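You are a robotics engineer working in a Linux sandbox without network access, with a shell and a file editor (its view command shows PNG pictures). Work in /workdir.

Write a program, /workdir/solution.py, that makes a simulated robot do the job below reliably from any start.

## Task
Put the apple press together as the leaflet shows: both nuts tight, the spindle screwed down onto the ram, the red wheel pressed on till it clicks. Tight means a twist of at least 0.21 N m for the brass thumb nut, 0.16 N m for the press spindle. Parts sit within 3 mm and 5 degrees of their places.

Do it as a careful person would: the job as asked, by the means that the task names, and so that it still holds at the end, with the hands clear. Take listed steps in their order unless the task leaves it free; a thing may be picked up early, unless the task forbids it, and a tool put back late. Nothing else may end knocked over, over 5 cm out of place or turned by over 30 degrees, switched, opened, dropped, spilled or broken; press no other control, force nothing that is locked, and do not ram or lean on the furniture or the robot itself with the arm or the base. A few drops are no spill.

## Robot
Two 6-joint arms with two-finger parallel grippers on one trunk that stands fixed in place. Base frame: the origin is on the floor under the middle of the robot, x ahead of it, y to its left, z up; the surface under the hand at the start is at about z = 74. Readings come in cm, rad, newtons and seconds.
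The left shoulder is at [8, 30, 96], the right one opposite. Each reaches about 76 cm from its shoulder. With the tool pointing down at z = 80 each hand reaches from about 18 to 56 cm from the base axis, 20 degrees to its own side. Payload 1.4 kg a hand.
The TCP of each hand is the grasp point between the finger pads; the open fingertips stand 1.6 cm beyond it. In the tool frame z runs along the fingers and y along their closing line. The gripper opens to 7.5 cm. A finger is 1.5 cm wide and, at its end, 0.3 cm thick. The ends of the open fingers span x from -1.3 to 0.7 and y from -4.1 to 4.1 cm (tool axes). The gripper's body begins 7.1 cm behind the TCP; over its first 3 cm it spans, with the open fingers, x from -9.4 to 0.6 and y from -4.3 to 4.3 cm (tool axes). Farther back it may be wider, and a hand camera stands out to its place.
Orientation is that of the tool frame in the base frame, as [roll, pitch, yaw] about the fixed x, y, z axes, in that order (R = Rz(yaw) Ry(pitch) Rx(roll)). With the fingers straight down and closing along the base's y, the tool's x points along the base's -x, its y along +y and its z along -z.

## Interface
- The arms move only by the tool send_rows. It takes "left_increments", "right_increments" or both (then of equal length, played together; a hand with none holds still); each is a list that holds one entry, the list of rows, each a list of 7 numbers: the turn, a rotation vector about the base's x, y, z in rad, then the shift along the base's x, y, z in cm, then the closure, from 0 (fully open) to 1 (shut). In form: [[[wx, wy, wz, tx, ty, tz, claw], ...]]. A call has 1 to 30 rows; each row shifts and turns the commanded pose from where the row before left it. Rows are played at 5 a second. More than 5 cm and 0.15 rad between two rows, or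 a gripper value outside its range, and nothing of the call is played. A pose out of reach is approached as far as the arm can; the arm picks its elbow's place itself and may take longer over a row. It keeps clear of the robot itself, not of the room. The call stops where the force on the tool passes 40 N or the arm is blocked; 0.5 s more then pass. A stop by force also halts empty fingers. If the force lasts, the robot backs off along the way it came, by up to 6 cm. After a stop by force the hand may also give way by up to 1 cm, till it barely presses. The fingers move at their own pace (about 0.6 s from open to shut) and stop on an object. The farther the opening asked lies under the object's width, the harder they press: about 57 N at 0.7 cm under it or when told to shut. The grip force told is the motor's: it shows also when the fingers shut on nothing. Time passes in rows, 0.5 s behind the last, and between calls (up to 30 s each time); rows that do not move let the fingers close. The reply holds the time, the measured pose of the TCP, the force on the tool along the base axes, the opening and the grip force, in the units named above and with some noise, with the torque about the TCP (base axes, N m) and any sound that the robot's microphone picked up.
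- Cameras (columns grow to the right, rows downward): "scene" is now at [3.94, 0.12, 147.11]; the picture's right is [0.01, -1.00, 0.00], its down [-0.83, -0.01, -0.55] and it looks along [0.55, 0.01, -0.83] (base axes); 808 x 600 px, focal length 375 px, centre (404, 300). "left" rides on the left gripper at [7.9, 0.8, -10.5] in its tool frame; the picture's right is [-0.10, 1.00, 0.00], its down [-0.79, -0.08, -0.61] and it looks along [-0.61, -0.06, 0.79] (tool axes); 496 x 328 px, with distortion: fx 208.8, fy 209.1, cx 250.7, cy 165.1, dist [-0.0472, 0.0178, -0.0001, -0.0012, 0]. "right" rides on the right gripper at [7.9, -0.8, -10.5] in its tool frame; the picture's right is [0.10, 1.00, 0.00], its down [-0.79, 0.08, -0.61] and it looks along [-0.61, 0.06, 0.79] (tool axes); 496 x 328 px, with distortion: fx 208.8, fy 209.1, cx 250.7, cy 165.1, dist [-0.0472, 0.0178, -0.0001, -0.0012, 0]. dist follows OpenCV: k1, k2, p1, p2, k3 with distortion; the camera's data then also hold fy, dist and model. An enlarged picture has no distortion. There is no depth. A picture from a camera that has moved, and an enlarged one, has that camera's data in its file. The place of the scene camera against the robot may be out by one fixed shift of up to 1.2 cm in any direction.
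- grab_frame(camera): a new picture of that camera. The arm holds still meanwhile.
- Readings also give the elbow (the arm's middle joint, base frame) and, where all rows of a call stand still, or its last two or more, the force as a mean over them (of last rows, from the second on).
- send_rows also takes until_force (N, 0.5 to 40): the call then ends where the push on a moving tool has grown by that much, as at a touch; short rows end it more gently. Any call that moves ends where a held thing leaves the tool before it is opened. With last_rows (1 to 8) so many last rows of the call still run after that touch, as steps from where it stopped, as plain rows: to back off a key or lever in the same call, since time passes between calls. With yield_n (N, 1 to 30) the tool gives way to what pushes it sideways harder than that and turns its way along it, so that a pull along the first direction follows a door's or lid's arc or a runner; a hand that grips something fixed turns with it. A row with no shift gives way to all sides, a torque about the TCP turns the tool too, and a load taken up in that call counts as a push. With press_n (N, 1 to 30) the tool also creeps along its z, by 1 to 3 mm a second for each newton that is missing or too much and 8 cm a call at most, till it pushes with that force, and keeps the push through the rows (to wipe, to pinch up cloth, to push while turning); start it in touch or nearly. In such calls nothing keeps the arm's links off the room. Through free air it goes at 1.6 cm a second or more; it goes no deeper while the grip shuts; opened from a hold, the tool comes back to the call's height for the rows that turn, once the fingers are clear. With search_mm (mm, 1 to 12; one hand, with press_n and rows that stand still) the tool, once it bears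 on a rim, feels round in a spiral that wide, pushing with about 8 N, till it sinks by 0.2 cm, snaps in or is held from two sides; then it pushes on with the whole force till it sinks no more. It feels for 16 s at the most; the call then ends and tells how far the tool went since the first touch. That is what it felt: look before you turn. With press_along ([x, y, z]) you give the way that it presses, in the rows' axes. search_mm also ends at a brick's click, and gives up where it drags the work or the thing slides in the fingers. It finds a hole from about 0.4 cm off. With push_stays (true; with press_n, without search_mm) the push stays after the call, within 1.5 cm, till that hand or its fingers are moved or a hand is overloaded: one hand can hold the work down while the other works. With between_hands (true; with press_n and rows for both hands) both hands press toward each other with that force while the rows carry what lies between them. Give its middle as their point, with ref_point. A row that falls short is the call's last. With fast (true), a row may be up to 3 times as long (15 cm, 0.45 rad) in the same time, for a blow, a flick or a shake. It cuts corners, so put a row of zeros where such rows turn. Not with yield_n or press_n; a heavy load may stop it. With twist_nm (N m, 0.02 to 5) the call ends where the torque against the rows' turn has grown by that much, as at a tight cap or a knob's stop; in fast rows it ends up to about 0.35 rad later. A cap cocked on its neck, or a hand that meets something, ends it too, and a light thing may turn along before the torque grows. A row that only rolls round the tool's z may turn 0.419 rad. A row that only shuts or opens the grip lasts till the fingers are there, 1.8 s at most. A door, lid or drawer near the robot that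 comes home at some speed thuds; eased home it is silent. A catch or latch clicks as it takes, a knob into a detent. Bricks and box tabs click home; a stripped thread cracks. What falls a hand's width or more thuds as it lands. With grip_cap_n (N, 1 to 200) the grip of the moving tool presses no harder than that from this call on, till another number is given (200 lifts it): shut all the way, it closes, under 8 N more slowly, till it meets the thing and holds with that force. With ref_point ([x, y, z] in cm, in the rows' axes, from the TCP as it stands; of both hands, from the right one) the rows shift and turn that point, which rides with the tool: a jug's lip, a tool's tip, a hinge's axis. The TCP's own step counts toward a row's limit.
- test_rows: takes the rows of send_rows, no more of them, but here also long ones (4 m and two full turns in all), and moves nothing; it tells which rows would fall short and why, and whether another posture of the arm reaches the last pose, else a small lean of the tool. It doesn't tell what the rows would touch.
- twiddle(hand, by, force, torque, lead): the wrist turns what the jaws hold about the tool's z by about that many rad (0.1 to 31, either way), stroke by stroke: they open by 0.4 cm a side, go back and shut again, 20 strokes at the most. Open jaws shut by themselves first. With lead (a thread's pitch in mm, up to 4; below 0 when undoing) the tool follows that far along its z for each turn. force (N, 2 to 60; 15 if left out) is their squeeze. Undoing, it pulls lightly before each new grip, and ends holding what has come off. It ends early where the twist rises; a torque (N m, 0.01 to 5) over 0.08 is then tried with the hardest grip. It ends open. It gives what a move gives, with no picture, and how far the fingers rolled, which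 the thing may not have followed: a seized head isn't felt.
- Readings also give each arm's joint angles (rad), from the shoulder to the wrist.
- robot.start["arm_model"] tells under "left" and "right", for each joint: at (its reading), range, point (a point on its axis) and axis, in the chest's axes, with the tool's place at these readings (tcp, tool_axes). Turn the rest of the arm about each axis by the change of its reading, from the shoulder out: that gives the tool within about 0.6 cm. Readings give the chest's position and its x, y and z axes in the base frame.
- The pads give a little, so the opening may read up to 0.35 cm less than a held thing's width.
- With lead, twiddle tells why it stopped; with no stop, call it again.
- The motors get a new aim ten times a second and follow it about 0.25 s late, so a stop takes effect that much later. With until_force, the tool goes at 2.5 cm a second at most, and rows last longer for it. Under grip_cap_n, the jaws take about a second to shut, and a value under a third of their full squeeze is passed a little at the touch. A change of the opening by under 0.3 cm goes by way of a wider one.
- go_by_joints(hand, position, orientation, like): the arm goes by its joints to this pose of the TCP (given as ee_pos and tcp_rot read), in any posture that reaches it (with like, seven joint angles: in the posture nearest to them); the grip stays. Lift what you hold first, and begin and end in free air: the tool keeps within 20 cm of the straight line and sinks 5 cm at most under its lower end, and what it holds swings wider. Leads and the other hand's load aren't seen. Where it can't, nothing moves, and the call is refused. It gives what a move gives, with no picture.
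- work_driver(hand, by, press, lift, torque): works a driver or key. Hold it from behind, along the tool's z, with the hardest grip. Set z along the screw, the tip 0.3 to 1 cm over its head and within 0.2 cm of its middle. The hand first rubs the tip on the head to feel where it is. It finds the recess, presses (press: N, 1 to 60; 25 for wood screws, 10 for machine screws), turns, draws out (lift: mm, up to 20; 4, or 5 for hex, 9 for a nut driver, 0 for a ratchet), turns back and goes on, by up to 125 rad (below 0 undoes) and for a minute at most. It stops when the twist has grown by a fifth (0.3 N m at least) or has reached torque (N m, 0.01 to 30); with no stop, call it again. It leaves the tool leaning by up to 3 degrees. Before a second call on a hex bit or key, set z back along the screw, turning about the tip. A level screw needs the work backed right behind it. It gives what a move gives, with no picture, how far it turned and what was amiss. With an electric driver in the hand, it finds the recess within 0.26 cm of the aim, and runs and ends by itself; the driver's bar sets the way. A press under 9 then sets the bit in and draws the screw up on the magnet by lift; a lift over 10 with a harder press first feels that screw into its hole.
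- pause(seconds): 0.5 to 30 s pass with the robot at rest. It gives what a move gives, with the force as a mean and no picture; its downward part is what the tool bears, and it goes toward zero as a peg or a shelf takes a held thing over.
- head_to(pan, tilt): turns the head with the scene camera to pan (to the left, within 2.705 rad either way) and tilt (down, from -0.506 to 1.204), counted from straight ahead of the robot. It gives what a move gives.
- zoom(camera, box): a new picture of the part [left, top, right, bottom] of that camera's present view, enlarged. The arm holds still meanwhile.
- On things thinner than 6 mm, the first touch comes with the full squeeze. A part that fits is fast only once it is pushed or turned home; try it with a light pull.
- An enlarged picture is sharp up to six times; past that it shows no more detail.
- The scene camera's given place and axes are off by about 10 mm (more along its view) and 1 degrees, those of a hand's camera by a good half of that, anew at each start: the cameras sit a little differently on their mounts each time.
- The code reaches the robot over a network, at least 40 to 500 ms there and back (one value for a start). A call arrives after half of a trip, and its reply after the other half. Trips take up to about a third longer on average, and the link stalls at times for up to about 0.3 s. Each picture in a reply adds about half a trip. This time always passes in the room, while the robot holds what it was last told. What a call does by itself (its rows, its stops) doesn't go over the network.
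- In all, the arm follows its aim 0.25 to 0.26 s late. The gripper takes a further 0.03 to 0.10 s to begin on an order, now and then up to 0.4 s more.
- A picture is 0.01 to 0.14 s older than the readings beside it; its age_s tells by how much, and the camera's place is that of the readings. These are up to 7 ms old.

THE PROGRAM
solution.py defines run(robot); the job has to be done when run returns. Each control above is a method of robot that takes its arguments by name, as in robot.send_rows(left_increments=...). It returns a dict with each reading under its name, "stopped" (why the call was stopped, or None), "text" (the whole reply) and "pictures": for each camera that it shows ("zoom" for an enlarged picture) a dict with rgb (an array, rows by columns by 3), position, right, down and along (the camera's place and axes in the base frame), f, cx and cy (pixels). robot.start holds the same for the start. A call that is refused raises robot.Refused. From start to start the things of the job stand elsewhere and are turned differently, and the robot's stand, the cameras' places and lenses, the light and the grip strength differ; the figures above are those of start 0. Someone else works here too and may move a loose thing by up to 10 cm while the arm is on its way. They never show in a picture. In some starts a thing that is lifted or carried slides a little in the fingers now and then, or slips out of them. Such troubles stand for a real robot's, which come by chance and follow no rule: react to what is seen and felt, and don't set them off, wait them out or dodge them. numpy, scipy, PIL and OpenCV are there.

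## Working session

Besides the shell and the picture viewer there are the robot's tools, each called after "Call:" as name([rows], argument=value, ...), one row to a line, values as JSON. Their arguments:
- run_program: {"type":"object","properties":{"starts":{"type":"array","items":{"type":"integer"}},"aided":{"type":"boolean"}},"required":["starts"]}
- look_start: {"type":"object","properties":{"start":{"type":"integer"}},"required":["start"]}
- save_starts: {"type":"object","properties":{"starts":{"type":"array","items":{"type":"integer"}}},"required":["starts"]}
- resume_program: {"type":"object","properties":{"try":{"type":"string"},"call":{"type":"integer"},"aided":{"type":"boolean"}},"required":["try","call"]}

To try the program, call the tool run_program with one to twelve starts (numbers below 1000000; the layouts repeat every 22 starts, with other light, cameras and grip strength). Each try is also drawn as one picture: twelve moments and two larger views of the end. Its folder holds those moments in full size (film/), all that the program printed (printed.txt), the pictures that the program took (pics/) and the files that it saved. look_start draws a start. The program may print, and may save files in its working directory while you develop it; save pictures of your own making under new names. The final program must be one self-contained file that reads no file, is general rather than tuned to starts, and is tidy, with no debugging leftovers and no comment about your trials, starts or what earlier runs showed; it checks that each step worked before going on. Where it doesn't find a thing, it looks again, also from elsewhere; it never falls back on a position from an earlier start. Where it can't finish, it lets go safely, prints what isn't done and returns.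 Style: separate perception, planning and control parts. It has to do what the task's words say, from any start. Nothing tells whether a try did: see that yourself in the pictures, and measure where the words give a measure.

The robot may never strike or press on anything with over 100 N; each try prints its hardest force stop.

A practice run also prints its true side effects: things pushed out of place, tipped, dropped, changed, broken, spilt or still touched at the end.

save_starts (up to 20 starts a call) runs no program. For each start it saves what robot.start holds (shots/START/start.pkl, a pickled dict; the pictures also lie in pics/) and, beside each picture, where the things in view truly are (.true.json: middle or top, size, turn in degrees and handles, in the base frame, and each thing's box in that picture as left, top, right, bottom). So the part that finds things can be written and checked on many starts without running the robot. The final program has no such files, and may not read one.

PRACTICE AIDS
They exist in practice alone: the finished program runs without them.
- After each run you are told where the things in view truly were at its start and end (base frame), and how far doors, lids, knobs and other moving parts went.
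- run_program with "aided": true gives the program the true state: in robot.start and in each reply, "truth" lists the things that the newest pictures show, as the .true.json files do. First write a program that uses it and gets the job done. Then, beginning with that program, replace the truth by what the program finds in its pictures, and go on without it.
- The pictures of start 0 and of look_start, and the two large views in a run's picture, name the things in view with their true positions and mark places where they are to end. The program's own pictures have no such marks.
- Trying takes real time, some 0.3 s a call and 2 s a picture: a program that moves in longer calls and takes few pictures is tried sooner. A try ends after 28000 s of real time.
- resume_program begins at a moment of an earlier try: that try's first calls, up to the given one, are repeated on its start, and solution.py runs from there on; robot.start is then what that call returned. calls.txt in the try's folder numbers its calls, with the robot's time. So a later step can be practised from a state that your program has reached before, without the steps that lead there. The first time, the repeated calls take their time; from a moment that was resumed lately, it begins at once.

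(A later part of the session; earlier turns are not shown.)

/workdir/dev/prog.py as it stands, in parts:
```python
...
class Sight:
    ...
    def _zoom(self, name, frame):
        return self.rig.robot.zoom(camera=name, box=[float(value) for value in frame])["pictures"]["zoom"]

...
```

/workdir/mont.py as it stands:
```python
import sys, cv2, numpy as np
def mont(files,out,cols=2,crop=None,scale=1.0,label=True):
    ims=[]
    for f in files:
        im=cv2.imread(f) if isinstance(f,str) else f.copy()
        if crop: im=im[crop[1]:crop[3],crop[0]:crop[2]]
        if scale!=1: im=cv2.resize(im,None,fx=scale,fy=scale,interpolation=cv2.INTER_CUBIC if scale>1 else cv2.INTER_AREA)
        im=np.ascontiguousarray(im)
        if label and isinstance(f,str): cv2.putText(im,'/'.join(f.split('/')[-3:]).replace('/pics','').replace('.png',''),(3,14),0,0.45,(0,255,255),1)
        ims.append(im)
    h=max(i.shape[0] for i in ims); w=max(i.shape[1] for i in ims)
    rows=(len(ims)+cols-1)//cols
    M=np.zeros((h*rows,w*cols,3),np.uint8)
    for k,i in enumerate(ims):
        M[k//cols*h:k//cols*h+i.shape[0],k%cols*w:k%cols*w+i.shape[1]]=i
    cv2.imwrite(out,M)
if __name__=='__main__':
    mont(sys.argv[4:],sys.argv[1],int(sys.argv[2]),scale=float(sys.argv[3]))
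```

```bash
cd /workdir; cd runs/066_start38/pics; python3 /workdir/mont.py /tmp/m38.png 3 0.5 036_zoom.png 037_zoom.png 040_zoom.png 042_zoom.png 045_zoom.png 047_zoom.png 050_zoom.png 052_zoom.png 012_zoom.png 013_zoom.png 015_zoom.png 031_zoom.png; cut -c1-150 ../calls.txt | sed -n 1,50p | tr '\n' ';'; cat 036_zoom.json | head -c 600; cat /workdir/src/40_edges.py
```

```text
1 3.3 s send_rows;2 4.7 s head_to;3 5.0 s zoom;4 5.5 s zoom;5 6.0 s zoom;6 6.4 s zoom;7 7.0 s zoom;8 7.4 s zoom;9 17.4 s send_rows;10 17.8 s zoom;11 18.3 s zoom;12 20.6 s send_rows;13 20.9 s zoom;14 23.2 s send_rows;15 23.5 s zoom;16 25.2 s send_rows;17 25.5 s zoom;18 28.6 s send_rows;19 28.9 s zoom;20 33.9 s send_rows;21 34.2 s zoom;22 39.9 s send_rows;23 40.2 s zoom;24 44.7 s send_rows;25 45.0 s zoom;26 51.6 s send_rows;27 56.1 s send_rows;28 56.5 s zoom;29 57.0 s zoom;30 59.3 s send_rows;31 59.7 s zoom;32 61.9 s send_rows;33 62.3 s zoom;34 64.2 s send_rows;35 64.5 s zoom;36 67.0 s send_rows;37 67.3 s zoom;38 69.2 s send_rows;39 69.5 s zoom;40 71.4 s send_rows;41 71.7 s zoom;42 73.1 s go_by_joints;43 74.1 s go_by_joints;44 77.8 s send_rows;45 79.1 s head_to;46 79.4 s zoom;47 80.0 s zoom;48 80.5 s zoom;49 80.9 s zoom;50 81.4 s zoom;{"position": [24.35, 52.81, 98.81], "right": [0.0999, 0.9948, -0.02], "down": [0.8993, -0.0816, 0.4297], "along": [0.4258, -0.0609, -0.9028], "f": 201.9, "cx": 249.4, "cy": 163.0, "age_s": 0.141}

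# =============================================================================
# Perception: fitting the models' edges to pictures
# =============================================================================

def ramp(value, low, high):
    return np.clip((value - low) / (high - low), 0, 1)


def material_odds(rgb):
    """How well each colour suits each material (first axis), from 0 to 1."""
    r, g, b = np.moveaxis(rgb, -1, 0)
    value = np.maximum(np.maximum(r, g), b)
    coloured = ramp((r - b) / (value + 0.06), 0.15, 0.3)
    yellowish = ramp((g - b) / np.maximum(r - b, 0.02), 0.2, 0.36)
    dark = ramp(value, 0.42, 0.24) * (1 - coloured)
    wood = coloured * yellowish
    red = np.maximum(coloured * (1 - yellowish), ramp(value, 0.14, 0.08))
    return np.stack([red, wood, np.maximum(wood, 0.5 * dark), 1 - 0.85 * coloured, np.maximum(dark, ramp(value, 0.3, 0.15)),
                     dark, (1 - coloured) * ramp(value, 0.1, 0.3), np.full_like(r, 0.8)])


class Camera(Body):
    """A camera, with the gains that make the table look plain grey in its pictures."""

    def __init__(self, name, picture, where, parent=None):
        super().__init__(name, [], where, parent, spread(0.7, 0.7))
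        self.f, self.centre = picture["f"], np.array([picture["cx"], picture["cy"]])
        self.size = np.array(np.shape(picture["rgb"])[1::-1], float)
        self.gain = np.ones(3)

    def frame_round(self, points, border, zoom):
        """The box to enlarge, by zoom at the most, so as to see some points with a border in cm."""
        seen = apply(inv(self.pose), points)
        pixels = np.vstack([(seen[:, :2] + sign * border) * self.f / np.maximum(seen[:, 2:], 3) for sign in (-1, 1)])
        low, high = (np.clip(corner + self.centre, 0, self.size) for corner in (pixels.min(0), pixels.max(0)))
        half = np.clip(np.max((high - low) / self.size), 1 / zoom, 1) * self.size / 2
        middle = np.clip((low + high) / 2, half, self.size - half)
        return [*(middle - half), *(middle + half)]

    def balance(self, view, table_points):
        colours = view.sample(view.project(table_points[view.shows(table_points)])[0][None])[0]
        change = 0.76 / np.median(colours[colours.sum(1) >= np.percentile(colours.sum(1), 40)], 0)
        self.gain = self.gain * change
        view.image *= change.astype(np.float32)


def camera_pose(picture):
    u, _, vt = np.linalg.svd(np.column_stack([picture["right"], picture["down"], picture["along"]]))
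    return pose(picture["position"], u @ vt)


class View:
    """One picture without distortion, and the camera body that it was taken from."""

    def __init__(self, picture, camera):
        self.image = np.asarray(picture["rgb"], np.float32) * (camera.gain / 255).astype(np.float32)
        self.f = float(picture["f"])
        self.centre = np.array([picture["cx"], picture["cy"]], float) - 0.5
        self.size = np.array(self.image.shape[1::-1])
        self.camera = camera

    def project(self, points):
        """Pixels and depths of points."""
        p = apply(inv(self.camera.pose), points)
        return self.centre + self.f * p[..., :2] / np.maximum(p[..., 2:], 1e-3), p[..., 2]

    def rays(self, pixels):
        flat = (np.asarray(pixels, float) - self.centre) / self.f
        return unit(np.concatenate([flat, np.ones(flat.shape[:-1] + (1,))], -1)) @ self.camera.pose[:3, :3].T

    def on_plane(self, pixels, height):
        eye, rays = self.camera.position, self.rays(pixels)
        return eye + rays * ((height - eye[2]) / np.minimum(rays[..., 2], -1e-3))[..., None]

    def shows(self, points, border=4):
        pixels, depth = self.project(points)
        return (depth > 2) & np.all((pixels > border) & (pixels < self.size - 1 - border), -1)

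    def sample(self, pixels):
        flat = pixels.reshape(len(pixels), -1, 2).astype(np.float32)
        colours = cv2.remap(self.image, flat[..., 0], flat[..., 1], cv2.INTER_LINEAR, borderMode=cv2.BORDER_REPLICATE)
        return colours.reshape(pixels.shape[:-1] + (3,))


def cast(bodies, eye, rays):
    """Distance, material, normal and body number of what each ray meets first."""
    depth, material = np.full(len(rays), np.inf), np.full(len(rays), ROOM)
    normal, owner = np.zeros((len(rays), 3)), np.full(len(rays), -1)
    for number, body in enumerate(bodies):
        if not body.solids:
            continue
        where = body.pose
        local_eye, local_rays = apply(inv(where), eye), rays @ where[:3, :3]
        offsets = np.array([s.centre for s in body.solids]) - local_eye
        limits = np.sum(offsets ** 2, 1) - np.array([s.reach for s in body.solids]) ** 2
        near = (local_rays @ offsets.T > np.sqrt(np.maximum(limits, 0))) | (limits < 0)
        for k in np.flatnonzero(near.any(0)):
            chosen = np.flatnonzero(near[:, k])
            t, normals = body.solids[k].hit(local_eye, local_rays[chosen])
            first = t < depth[chosen]
            chosen = chosen[first]
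            depth[chosen], normal[chosen] = t[first], normals[first] @ where[:3, :3].T
            material[chosen], owner[chosen] = body.solids[k].material, number
    return depth, material, normal, owner


class Edges:
    """The edge points of some bodies that a view should show, with what lies on their two sides."""

    def __init__(self, view, targets, bodies, spacing):
        eye = view.camera.position
        pieces = []
        for number, body in enumerate(targets):
            where = body.pose
            local_eye = apply(inv(where), eye)
            for solid in body.solids:
                step = max(spacing * np.linalg.norm(solid.centre - local_eye) / view.f, 0.15)
                p, t, insets = solid.edges(local_eye, step)
                pieces.append((apply(where, p), t @ where[:3, :3].T, insets @ where[:3, :3].T, np.full(len(p), number)))
        points, tangents, insets, owner = map(np.concatenate, zip(*pieces))
        sight = unit(points - eye)
        keep = np.flatnonzero(view.shows(points) & (np.abs(np.sum(sight * tangents, 1)) < 0.98))
        length = np.linalg.norm(points[keep] - eye, axis=1)
        keep = keep[cast(bodies, eye, sight[keep])[0] > length - 0.08]
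        across = unit(np.cross(sight[keep], tangents[keep]))
        sides = [cast(bodies, eye, unit(sight[keep] + sign * 1.6 / view.f * across)) for sign in (-1, 1)]
        (depth_a, material_a, normal_a, _), (depth_b, material_b, normal_b, _) = sides
        length = np.linalg.norm(points[keep] - eye, axis=1)
        gap = np.abs(np.minimum(depth_a, 1e3) - np.minimum(depth_b, 1e3))
        real = (material_a != material_b) | (np.sum(normal_a * normal_b, 1) < 0.6) | (gap > 1.5)
        real &= np.minimum(depth_a, depth_b) > length - 1.2
        keep = keep[real]
        self.points, self.owner = points[keep] + insets[keep], owner[keep]
        self.materials = np.stack([material_a[real], material_b[real]], 1)
        self.pixels, self.depth = view.project(self.points)
        along = unit(view.project(self.points + 0.01 * tangents[keep])[0] - self.pixels)
        self.normals = along[:, ::-1] * (1, -1)
        ahead = view.project(self.points + 0.01 * across[real])[0] - self.pixels
        self.normals *= np.sign(np.sum(ahead * self.normals, 1))[:, None]
        scale = view.f / self.depth[:, None]
        slant = np.sum(self.normals * (self.pixels - view.centre), 1, keepdims=True) / view.f
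        self.gradient = (scale * np.hstack([self.normals, -slant])) @ view.camera.pose[:3, :3].T

    def search(self, view, reach, count=4):
        """Offsets and weights of the likeliest picture edges across each point, within its reach in pixels."""
        widest = int(np.max(reach))
        steps = np.arange(-widest - 3, widest + 4)
        line = self.pixels[:, None] + steps[:, None] * self.normals[:, None]
        along = 1.3 * self.normals[:, None, ::-1] * (1, -1)
        colours = (view.sample(line - along) + view.sample(line) + view.sample(line + along)) / 3
        change = np.linalg.norm(colours[:, 2:] - colours[:, :-2], axis=-1)
        before, middle, after = change[:, 1:-3], change[:, 2:-2], change[:, 3:-1]
        odds = material_odds(colours)
        rows = np.arange(len(line))
        first, second = odds[self.materials[:, 0], rows], odds[self.materials[:, 1], rows]
        suits = (0.04 + 0.96 * np.maximum(first[:, :-6], first[:, 1:-5])) \
            * (0.04 + 0.96 * np.maximum(second[:, 6:], second[:, 5:-1]))
        faint = 0.03 + 0.05 * colours[:, 3:-3].mean(-1)
        inside = np.all((line[:, 3:-3] > 1) & (line[:, 3:-3] < view.size - 2), -1) \
            & (np.abs(steps[3:-3]) <= np.reshape(reach, (-1, 1)))
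        weight = middle ** 2 / (middle ** 2 + (2 * faint) ** 2) * suits * inside \
            * ((middle >= before) & (middle > after) & (middle > 0.6 * faint))
        offset = steps[3:-3] + 0.5 * (before - after) / np.minimum(before - 2 * middle + after, -1e-6)
        best = np.argsort(-weight, 1)[:, :count]
        weights = np.take_along_axis(weight, best, 1)
        return np.where(weights > 0, np.take_along_axis(offset, best, 1), 0), weights


class Fit:
    """Moves the free bodies, within their covariances, till the targets' edges meet those in the views."""

    OUTLIER = 0.06
    REDUNDANCY = 6.0

    def __init__(self, views, targets, bodies, free, passes=3, seek=True):
        self.views, self.targets, self.bodies, self.free = views, targets, bodies, free
        self.start = [body.local for body in free]
        self.root = block_diag(*[np.linalg.cholesky(body.cov + 1e-12 * np.eye(6)) for body in free])
        self.state = np.zeros(len(self.root))
        self.cov = np.eye(len(self.root))
        self.support = {body: 0.0 for body in targets}
        self.seen = {body: 0 for body in targets}
        self.expected = {body: 0 for body in targets}
        self.random = np.random.default_rng(0)
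        doubt = np.eye(len(self.root)) * seek
        for turn in range(passes):
            if not self._measure(doubt, 9 if turn == 0 else 6):
                break
            self.state = self._seek(doubt) if seek and turn == 0 else self._settle(self.state, (3, 2, 1.4, 1, 1, 1))
            self._place()
            self._judge()
            doubt = 4 * self.cov + 0.01 * seek * np.eye(len(self.root))

    def _measure(self, doubt, spacing):
        """Linearise every edge point's offset and look for picture edges near it."""
        parts = []
        for view in self.views:
            edges = Edges(view, self.targets, self.bodies, spacing)
            if len(edges.points) < 3:
                continue
            jacobian = np.hstack([self._slopes(view, edges, body) for body in self.free]) @ self.root
            deviation = np.sqrt(np.sum(jacobian @ doubt * jacobian, 1))
            reach = np.clip(3 * np.minimum(deviation, np.percentile(deviation, 96)) + 3, 5, 90)
            offsets, weights = edges.search(view, reach, 7 if reach.max() > 12 else 3)
            noise = np.hypot(0.5, 0.025 * view.f / edges.depth)
            parts.append((jacobian, offsets + (jacobian @ self.state)[:, None], weights, noise, edges.owner))
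        if parts:
            width = max(part[1].shape[1] for part in parts)
            self.jacobian, self.noise, self.owner = (np.concatenate([p[k] for p in parts]) for k in (0, 3, 4))
            self.offsets, self.weights = (
                np.vstack([np.pad(p[k], ((0, 0), (0, width - p[k].shape[1]))) for p in parts]) for k in (1, 2))
        return bool(parts)

    def _slopes(self, view, edges, body):
        moves = np.array([body in target.lineage() for target in self.targets], float)[edges.owner]
        moves -= body in view.camera.lineage()
        axes = np.eye(3) if body.parent is None else body.parent.pose[:3, :3]
        turning = np.cross(edges.points - body.position, edges.gradient)
        return moves[:, None] * np.hstack([turning @ axes, edges.gradient @ axes])

    def _matches(self, state, width):
        errors = self.offsets - (self.jacobian @ state)[:, None]
        return errors, self.weights * np.exp(-0.5 * (errors / width[:, None]) ** 2)

    def _score(self, state):
        matches = self._matches(state, 1.5 * self.noise)[1].max(1)
        return np.sum(np.log1p(matches / self.OUTLIER)) / self.REDUNDANCY - 0.5 * state @ state

    def _settle(self, state, widths):
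        for width in widths:
            sigma = self.noise * width
            errors, matches = self._matches(state, 1.5 * sigma)
            shares = matches / (self.OUTLIER + matches.sum(1, keepdims=True)) / (sigma ** 2 * self.REDUNDANCY)[:, None]
            self.information = (self.jacobian.T * shares.sum(1)) @ self.jacobian + np.eye(len(state))
            state = state + np.linalg.solve(self.information, self.jacobian.T @ np.sum(shares * errors, 1) - state)
        return state

    def _seek(self, doubt):
        """Try many states at random, and settle the most promising ones."""
        rows = self.random.permutation(len(self.noise))[:300]
        jacobian, offsets, weights = self.jacobian[rows], self.offsets[rows], self.weights[rows]
        width = np.maximum(0.2 * np.linalg.norm(jacobian, axis=1), 1.5 * self.noise[rows])
        states = self.random.standard_normal((1200, len(self.state))) * self.random.uniform(0.4, 1.4, (1200, 1))
        for shrink in (0.25, 0.12, 0):
            errors = ((offsets - (states @ jacobian.T)[..., None]) / width[:, None]).astype(np.float32)
            scores = np.log1p((weights * np.exp(-0.5 * errors ** 2)).max(2) / 0.2).sum(1) - 0.5 * np.sum(states ** 2, 1)
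            best = states[np.argsort(-scores)[:12]]
            states = np.vstack([best, np.repeat(best, 30, 0) + shrink * self.random.standard_normal((360, len(doubt)))])
            width = np.maximum(0.6 * width, 1.5 * self.noise[rows])
        coarse = max(np.median(width / self.noise[rows]), 2)
        schedule = np.concatenate([np.geomspace(coarse, 1, 8), [1, 1]])
        settled = [self._settle(state, schedule) for state in [self.state, *best[:8]]]
        return self._scan(self._settle(max(settled, key=self._score), (1,)))

    def _scan(self, state):
        """Search along the directions that mostly unmatched edges would tell about, such as a stave's length."""
        possible = (self.jacobian.T / (self.REDUNDANCY * self.noise ** 2)) @ self.jacobian + np.eye(len(state))
        for direction in unit(eigh(possible, self.information)[1].T[:-3:-1]):
            line = state + np.outer(np.linspace(-3, 3, 61), direction)
            state = self._settle(max(line, key=self._score), (1.5, 1, 1))
        return state

    def _place(self):
        for body, start, step in zip(self.free, self.start, (self.root @ self.state).reshape(-1, 6)):
            body.local = stepped(start, step)

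    def _judge(self):
        self.cov = np.linalg.inv(self.information)
        found = self._matches(self.state, 2 * self.noise)[1].max(1) > 0.12
        for number, body in enumerate(self.targets):
            own = found[self.owner == number]
            self.expected[body], self.seen[body] = len(own), int(own.sum())
            self.support[body] = float(own.sum() / max(len(own), 1))

    def evidence(self):
        """How much the edges speak for the fit: each one that is met closely counts for it, each other against it."""
        return np.sum(np.log((self._matches(self.state, self.noise)[1].max(1) + 0.03) / 0.2)) if any(self.expected.values()) else 0.0

    def bears_out(self, bodies, needed):
        """Whether enough was found of each of some bodies, so far as the views should show them."""
        return all(self.support[body] > needed for body in bodies if self.expected[body] > 10)

    def _rows(self, body):
        return self.root[6 * self.free.index(body):][:6]

    def covariance(self, body):
        return self._rows(body) @ self.cov @ self._rows(body).T

    def recall(self, body, local, cov):
        """Take in where a body was seen before, unless it has clearly moved since."""
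        miss, trust = step_between(body.local, local), np.linalg.inv(self.covariance(body) + cov)
        if miss @ trust @ miss < 20:
            gain = self.cov @ self._rows(body).T @ trust
            self.state, self.cov = self.state + gain @ miss, self.cov - gain @ self._rows(body) @ self.cov
            self._place()

    def undo(self):
        for body, start in zip(self.free, self.start):
            body.local = start
```

View /tmp/m38.png

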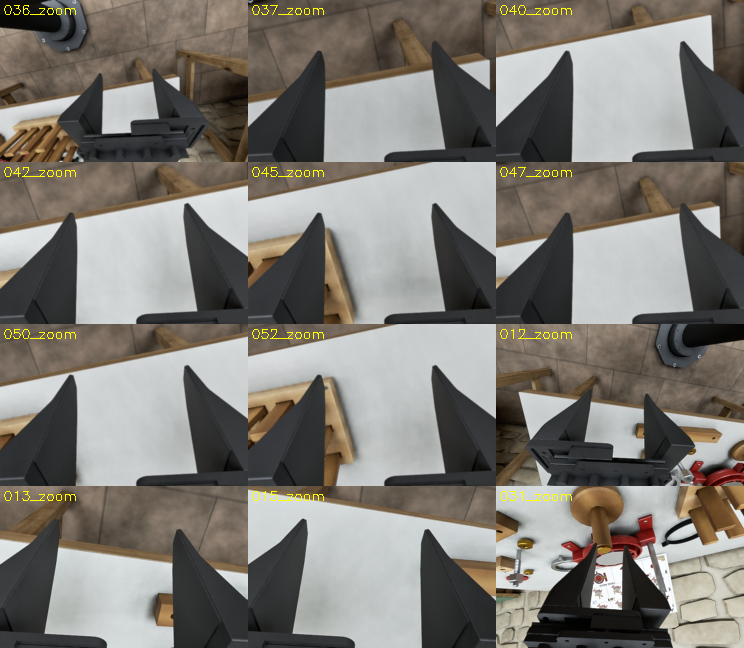

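```bash
cd /workdir; cat src/55_world.py src/77_survey.py; python3 - <<'E'
import cv2,numpy as np
for f in ('036','012'):
    im=cv2.imread(f'/workdir/runs/066_start38/pics/{f}_zoom.png')[...,::-1]/255
    h,w=im.shape[:2]
    c=np.array([im[int(y*h),int(x*w)] for x in np.arange(.1,.9,.05) for y in np.arange(.25,.6,.05)])
    print(f,im.shape,0.76/np.median(c[c.sum(1)>=np.percentile(c.sum(1),40)],0))
E
```

```text
# =============================================================================
# The world model
# =============================================================================

FIXTURES = ("press", "rack", "block", "leaflet")
STAVE_PLAY = 0.15


class Setback(Exception):
    """A step did not go as planned; it may be tried again after a fresh look."""


class Part(Body):
    """One thing on the table. It is fitted if it is where it is to stay, and askew if it rests in no regular way."""

    def __init__(self, kind, where, name=None, cov=None):
        super().__init__(name or kind, SHAPES.get(kind, []), where, cov=cov)
        self.kind = kind
        self.fitted, self.askew, self.merit = kind in FIXTURES, False, 0.0

    @property
    def tumbles(self):
        """Whether this is a part on the table that may have turned over without looking much different from afar."""
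        return self.kind == "nut" and self.position[2] < TABLE_TOP + 2

    def ends(self):
        """A stave's top as a body of its own, since the stave's long edges say nothing of its height."""
        return [Body("top", STAVE_TOP, parent=self)] if self.kind == "stave" else []

    def found_near(self, where):
        """Judge whether the part rests as it would in a place; a stave in a pocket or slot is taken to stand true."""
        offset = self.position - where[:3, 3]
        if self.kind == "stave" and where[2, 3] > TABLE_TOP + 0.3:
            self.askew = np.abs(offset).max() > 0.45 or tilt_of(self.pose) > 6 * DEG
            self.local = self.local if self.askew else where
        else:
            self.askew = abs(offset[2]) > 0.3 or tilt_of(self.pose) > 3 * DEG
            if not self.askew and where[2, 3] < TABLE_TOP + 1:
                self.local = upright(*self.position[:2], where[2, 3], yaw_of(self.pose))


def distances(body, points, limit):
    """Distance from each point to a body; where it is more than limit, only that is certain."""
    solids = BULK.get(body.name, body.solids)
    local = apply(inv(body.pose), points)
    low, high = np.min([s.low for s in solids], 0), np.max([s.high for s in solids], 0)
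    result = np.maximum(low - local, local - high).max(1)
    near = np.flatnonzero(result < limit)
    if len(near):
        result[near] = np.min([solid.distance(local[near]) for solid in solids], 0)
    return result + (STAVE_PLAY if body.name == "stave" else 0)


def clearance(obstacles, points, radii, enough=3.0):
    """The least gap between the obstacles and each set of spheres (points: sets x spheres x 3)."""
    flat = points.reshape(-1, 3)
    radii = np.broadcast_to(radii, points.shape[:-1]).ravel()
    gaps = np.full(len(flat), float(enough))
    floor = flat[:, 2] - radii - enough
    for body in obstacles:
        middle, reach = body.bounds()
        near = np.flatnonzero(floor < middle[2] + reach[2])
        near = near[np.all(np.abs(flat[near, :2] - middle[:2]) < reach[:2] + (radii[near] + enough)[:, None], 1)]
        if len(near):
            gaps[near] = np.minimum(gaps[near], distances(body, flat[near], radii[near] + enough) - radii[near])
    return gaps.reshape(points.shape[:-1]).min(-1)


class World:
    """Everything that is known to stand on the table."""

    def __init__(self):
        self.table = Part("table", pose(Z * TABLE_TOP))
        self.parts = []
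        self.floor = np.zeros((0, 3))

    def all(self, kind):
        return [part for part in self.parts if part.kind == kind]

    def one(self, kind):
        return next(iter(self.all(kind)), None)

    def loose(self, kind=None):
        return [part for part in self.parts if not part.fitted and kind in (None, part.kind)]

    def vacant(self, kind, wheres):
        """Those of some poses in which no part of a kind stands."""
        return [where for where in wheres if all(np.linalg.norm(part.position - where[:3, 3]) > 2.4 for part in self.all(kind))]

    def free_slots(self):
        """The poses that staves would have in the rack's empty slots."""
        return self.vacant("stave", [self.one("rack").pose @ pose(slot) for slot in RACK_SLOTS])

    def obstacles(self, *except_for):
        """The bodies that stand still, that is, are in no hand."""
        return [body for body in self.parts if body.parent is None and body not in except_for]

    def places(self):
        """Points within the arms' reach on which a part may stand: on the table, or on a foot of the press."""
        points = grid((18, 84), (-75, 75), 0.5)
        points = points[np.hypot(points[:, 0] - 6, np.abs(points[:, 1]) - 30) < 80]
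        points[distances(self.one("press"), points + 0.3 * Z, 1) < 0, 2] += FOOT_TOP
        return points

    def on_floor(self, spots, radius):
        """Whether discs round some spots lie on the table."""
        rims = (spots[:, None] * (1, 1, 0) + circle(radius, 12) + TABLE_TOP * Z).reshape(-1, 3)
        return (KDTree(self.floor).query(rims)[0] < 1).reshape(len(spots), -1).all(1)

    def resting_poses(self, kind, rest=np.eye(4)):
        """Poses in which a part could rest in some way on the open table, other parts not considered, or in the rack."""
        spots = grid((24, 68), (-60, 60), 4.0 if is_level(rest) else 6.0)
        spots = spots[self.on_floor(spots, np.linalg.norm(apply(rest, part_outline(kind).points)[:, :2], axis=1).max() + 1.5)]
        period = PERIODS[kind] if is_level(rest) else 360 * DEG
        poses = [upright(*spot, yaw) @ rest for spot in spots for yaw in np.arange(0, max(period - DEG, DEG), 30 * DEG)]
        return np.array(poses + (self.free_slots() if kind == "stave" and is_level(rest) else []))


# =============================================================================
# Perception: the survey of the table
# =============================================================================

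KIT = ("beam", "ram", "wheel", "black hoop", "flanged hoop", "nut", "nut", "spindle") + ("stave",) * 12


class Survey:
    """Finds the things on the table and keeps the world model up to date."""

    def __init__(self, sight):
        self.sight, self.world = sight, sight.world

    def missing(self):
        kinds = list(KIT)
        for part in self.world.parts:
            if part.kind in kinds:
                kinds.remove(part.kind)
        return kinds

    # -- the first look -------------------------------------------------------

    def first(self, view):
        """Find all that a panorama shows; this also fixes the head camera against the table."""
        self.world.parts = []
        clues = Clues(view)
        press = self._find_fixture(clues, "press", grid((30, 75), (-35, 35), 1.0), spread((0.02, 0.02, 4), (1.5, 1.5, 0.01)))
        self._find_fixture(clues, "leaflet", grid((press.position[0] + 8, 100), (-40, 40), 0.7), spread((0, 1.5, 3), (0.8, 0.8, 0.1)))
        self._find_fixture(clues, "rack", grid((18, 75), (-60, 60), 0.8), spread((0.02, 0.02, 4), (1, 1, 0.01)))
        for kind in ("beam", "ram", "block", "wheel", "black hoop", "flanged hoop", "nut", "nut", "spindle"):
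            self._add(find(kind, clues, self.sight.bodies(), self.world.places()), clues)
        self._refit_all(view)
        for stave in self.world.all("stave"):
            stave.attach(None)
        points = grid((14, 84), (-75, 75), 1.0)
        self.world.floor = points[clues.on_table(points)]

    def _find_fixture(self, clues, kind, places, cov):
        guesses = likely_poses(clues, kind, np.eye(4), places, 1)
        if not guesses:
            raise Setback(f"the {kind} is not to be seen")
        part, head = Part(kind, guesses[0][1], cov=cov), self.sight.head
        staves = [Part("stave", part.pose @ pose(slot)) for slot in RACK_SLOTS if kind == "rack"]
        for stave in staves:
            stave.attach(part)
        self.world.parts += [part] + staves
        targets, free = [part] + staves, [part]
        if kind == "press":
            head.cov, free = spread((1, 1, 0), (0, 0, 1.5)), [part, head]
        elif kind == "rack":
            press = self.world.one("press")
            press.cov, targets, free = resting_spread(press, 0.5, 0.3), targets + [press], [part, head, press]
        fit = Fit([clues.view], targets, self.sight.bodies(), free, passes=4)
        if head in free:
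            head.cov = fit.covariance(head)
        if fit.support[part] < 0.5 and kind != "leaflet":
            raise Setback(f"the {kind} is not clearly seen")
        clues.explain([part] + staves)
        return part

    def _refit_all(self, view):
        head, bodies = self.sight.head, self.sight.bodies()
        targets = [part for part in self.world.parts if part.kind != "leaflet"]
        free = [part for part in targets if part.parent is None]
        for last in (False, True):
            for part in free:
                part.cov = resting_spread(part, 1, 2)
            head.cov = spread((1, 1, 0), (0, 0, 1.5))
            fit = Fit([view], targets, bodies, [head] + free, passes=2, seek=False)
            weak = [part for part in free if fit.support[part] < 0.9]
            if last or not weak:
                break
            for part in weak:
                part.cov = resting_spread(part, 0.5, 4)
                Fit([view], [target for target in targets if part in target.lineage()], bodies, [part], passes=2)

    # -- keeping up to date ---------------------------------------------------

    def _still_there(self, part, view):
        """Fit a part anew; False if the view shows that it has gone. A part that is mostly hidden is left as it was."""
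        if part.kind == "stave" and not part.askew and tilt_of(part.pose) < 0.1:
            part.cov = spread(1.2, (0.05, 0.05, 0.02))
        else:
            part.cov = spread((0.3, 0.3, 1), (0.1, 0.1, 0.02)) if part.fitted else resting_spread(part, 0.3, 2)
        ends = part.ends() if part.fitted else []
        fit = Fit([view], [part, *ends], self.sight.bodies(), [part], passes=2)
        in_view = self._in_view(part, view)
        print('  there?',part.kind,part.position.round(1),['%.2f/%d'%(fit.support[b],fit.expected[b]) for b in [part,*ends]],'vis %.2f'%in_view) if fit.support[part]<.8 or not fit.bears_out(ends, 0.85) else 0
        telling = fit.expected[part] > 18 and in_view > 0.3
        if not telling or fit.support[part] < 0.7 or part.kind == "stave":
            fit.undo()
        return fit.bears_out(ends, 0.7) and (not telling or fit.support[part] > (0.4 if part.fitted else 0.55))

    def undisturbed(self):
        """A glance at the loose things on the table: whether those that the arms leave in view have stayed put."""
        eye = self.sight.head.position
        loose = [part for part in self.world.loose() if part.kind != "stave"
                 and not any(arm.near_sight_line(eye, corners_of(part)) for arm in self.sight.rig.arms)]
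        view = self.sight.head_view(np.vstack([corners_of(part) for part in loose])) if loose else None
        return all(self._still_there(part, view) for part in loose)

    def refresh(self, doubtful, likely):
        """With the arms out of view: drop the doubtful parts that have gone, and look for all that is missing."""
        view = self.sight.panorama()
        for part in [part for part in doubtful if not self._still_there(part, view)]:
            self.world.parts.remove(part)
        if self.missing():
            self.search(view, likely)

    def search(self, view, likely=()):
        """Look for the missing parts: in some likely places (kind and pose) and in the rack, then all over the table."""
        clues = Clues(view)
        clues.explain([body for body in self.sight.bodies() if body is not self.world.table])
        for kind in self.missing():
            wheres = self.world.vacant(kind, [where for its_kind, where in likely if its_kind == kind])
            part = self._find_at(kind, view, wheres + (self.world.free_slots() if kind == "stave" else []))
            part = part or self._find_anywhere(kind, clues)
            if part is not None and part.tumbles:
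                self.sight.lies_otherwise(part, self.sight.head_view(corners_of(part)))
            print('  search',kind,part and (part.position.round(1),round(tilt_of(part.pose)/DEG),part.merit,part.askew))
            self._add(part, clues)

    def _find_at(self, kind, view, wheres):
        """A part that stands in one of some places, perhaps too high or leaning."""
        found = []
        for where, rise in itertools.product(wheres, (0, 1, 2) if kind == "stave" else (0,)):
            part = Part(kind, shifted(where, rise * Z), cov=spread((2.5, 2.5, 3), (0.15, 0.15, 0.7)))
            telling = [part, *part.ends()]
            fit = Fit([view], telling, self.sight.bodies() + [part], [part], passes=2)
            part.merit = 0.5 + np.mean([fit.support[body] for body in telling])
            part.found_near(where)
            if fit.bears_out(telling, 0.7) and fit.seen[part] > 18:
                found.append(part)
        return max(found, key=lambda part: part.merit, default=None)

    def _find_anywhere(self, kind, clues):
        """A part that stands upright or, if that fits clearly better and lies in full view, a fallen one."""
        part = find(kind, clues, self.sight.bodies(), self.world.places())
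        if part is None or part.merit < 1.4:
            fallen = find(kind, clues, self.sight.bodies(), self.world.places(), FALLEN[kind])
            if fallen and fallen.merit > max(1.3, part.merit + 0.15 if part else 0) and self._in_view(fallen, clues.view) > 0.7:
                return fallen
        return part

    def _in_view(self, part, view):
        """The share of a part that no other standing body hides."""
        return np.mean(self.sight.unhidden(view.camera.position, apply(part.pose, part_outline(part.kind).points), part))

    def _add(self, part, clues):
        if part is not None:
            self.world.parts.append(part)
            clues.explain([part])

    def hidden_spots(self):
        """Points just above the table that the head camera cannot see."""
        points = self.world.floor[::3] + 0.8 * Z
        points = points[clearance(self.world.obstacles(), points[:, None], 1.0) > 0]
        return points[~self.sight.unhidden(self.sight.head.position, points)]
036 (324, 496, 3) [1.7        1.94773869 2.22758621]
012 (324, 496, 3) [1.64237288 1.84571429 2.10652174]
```

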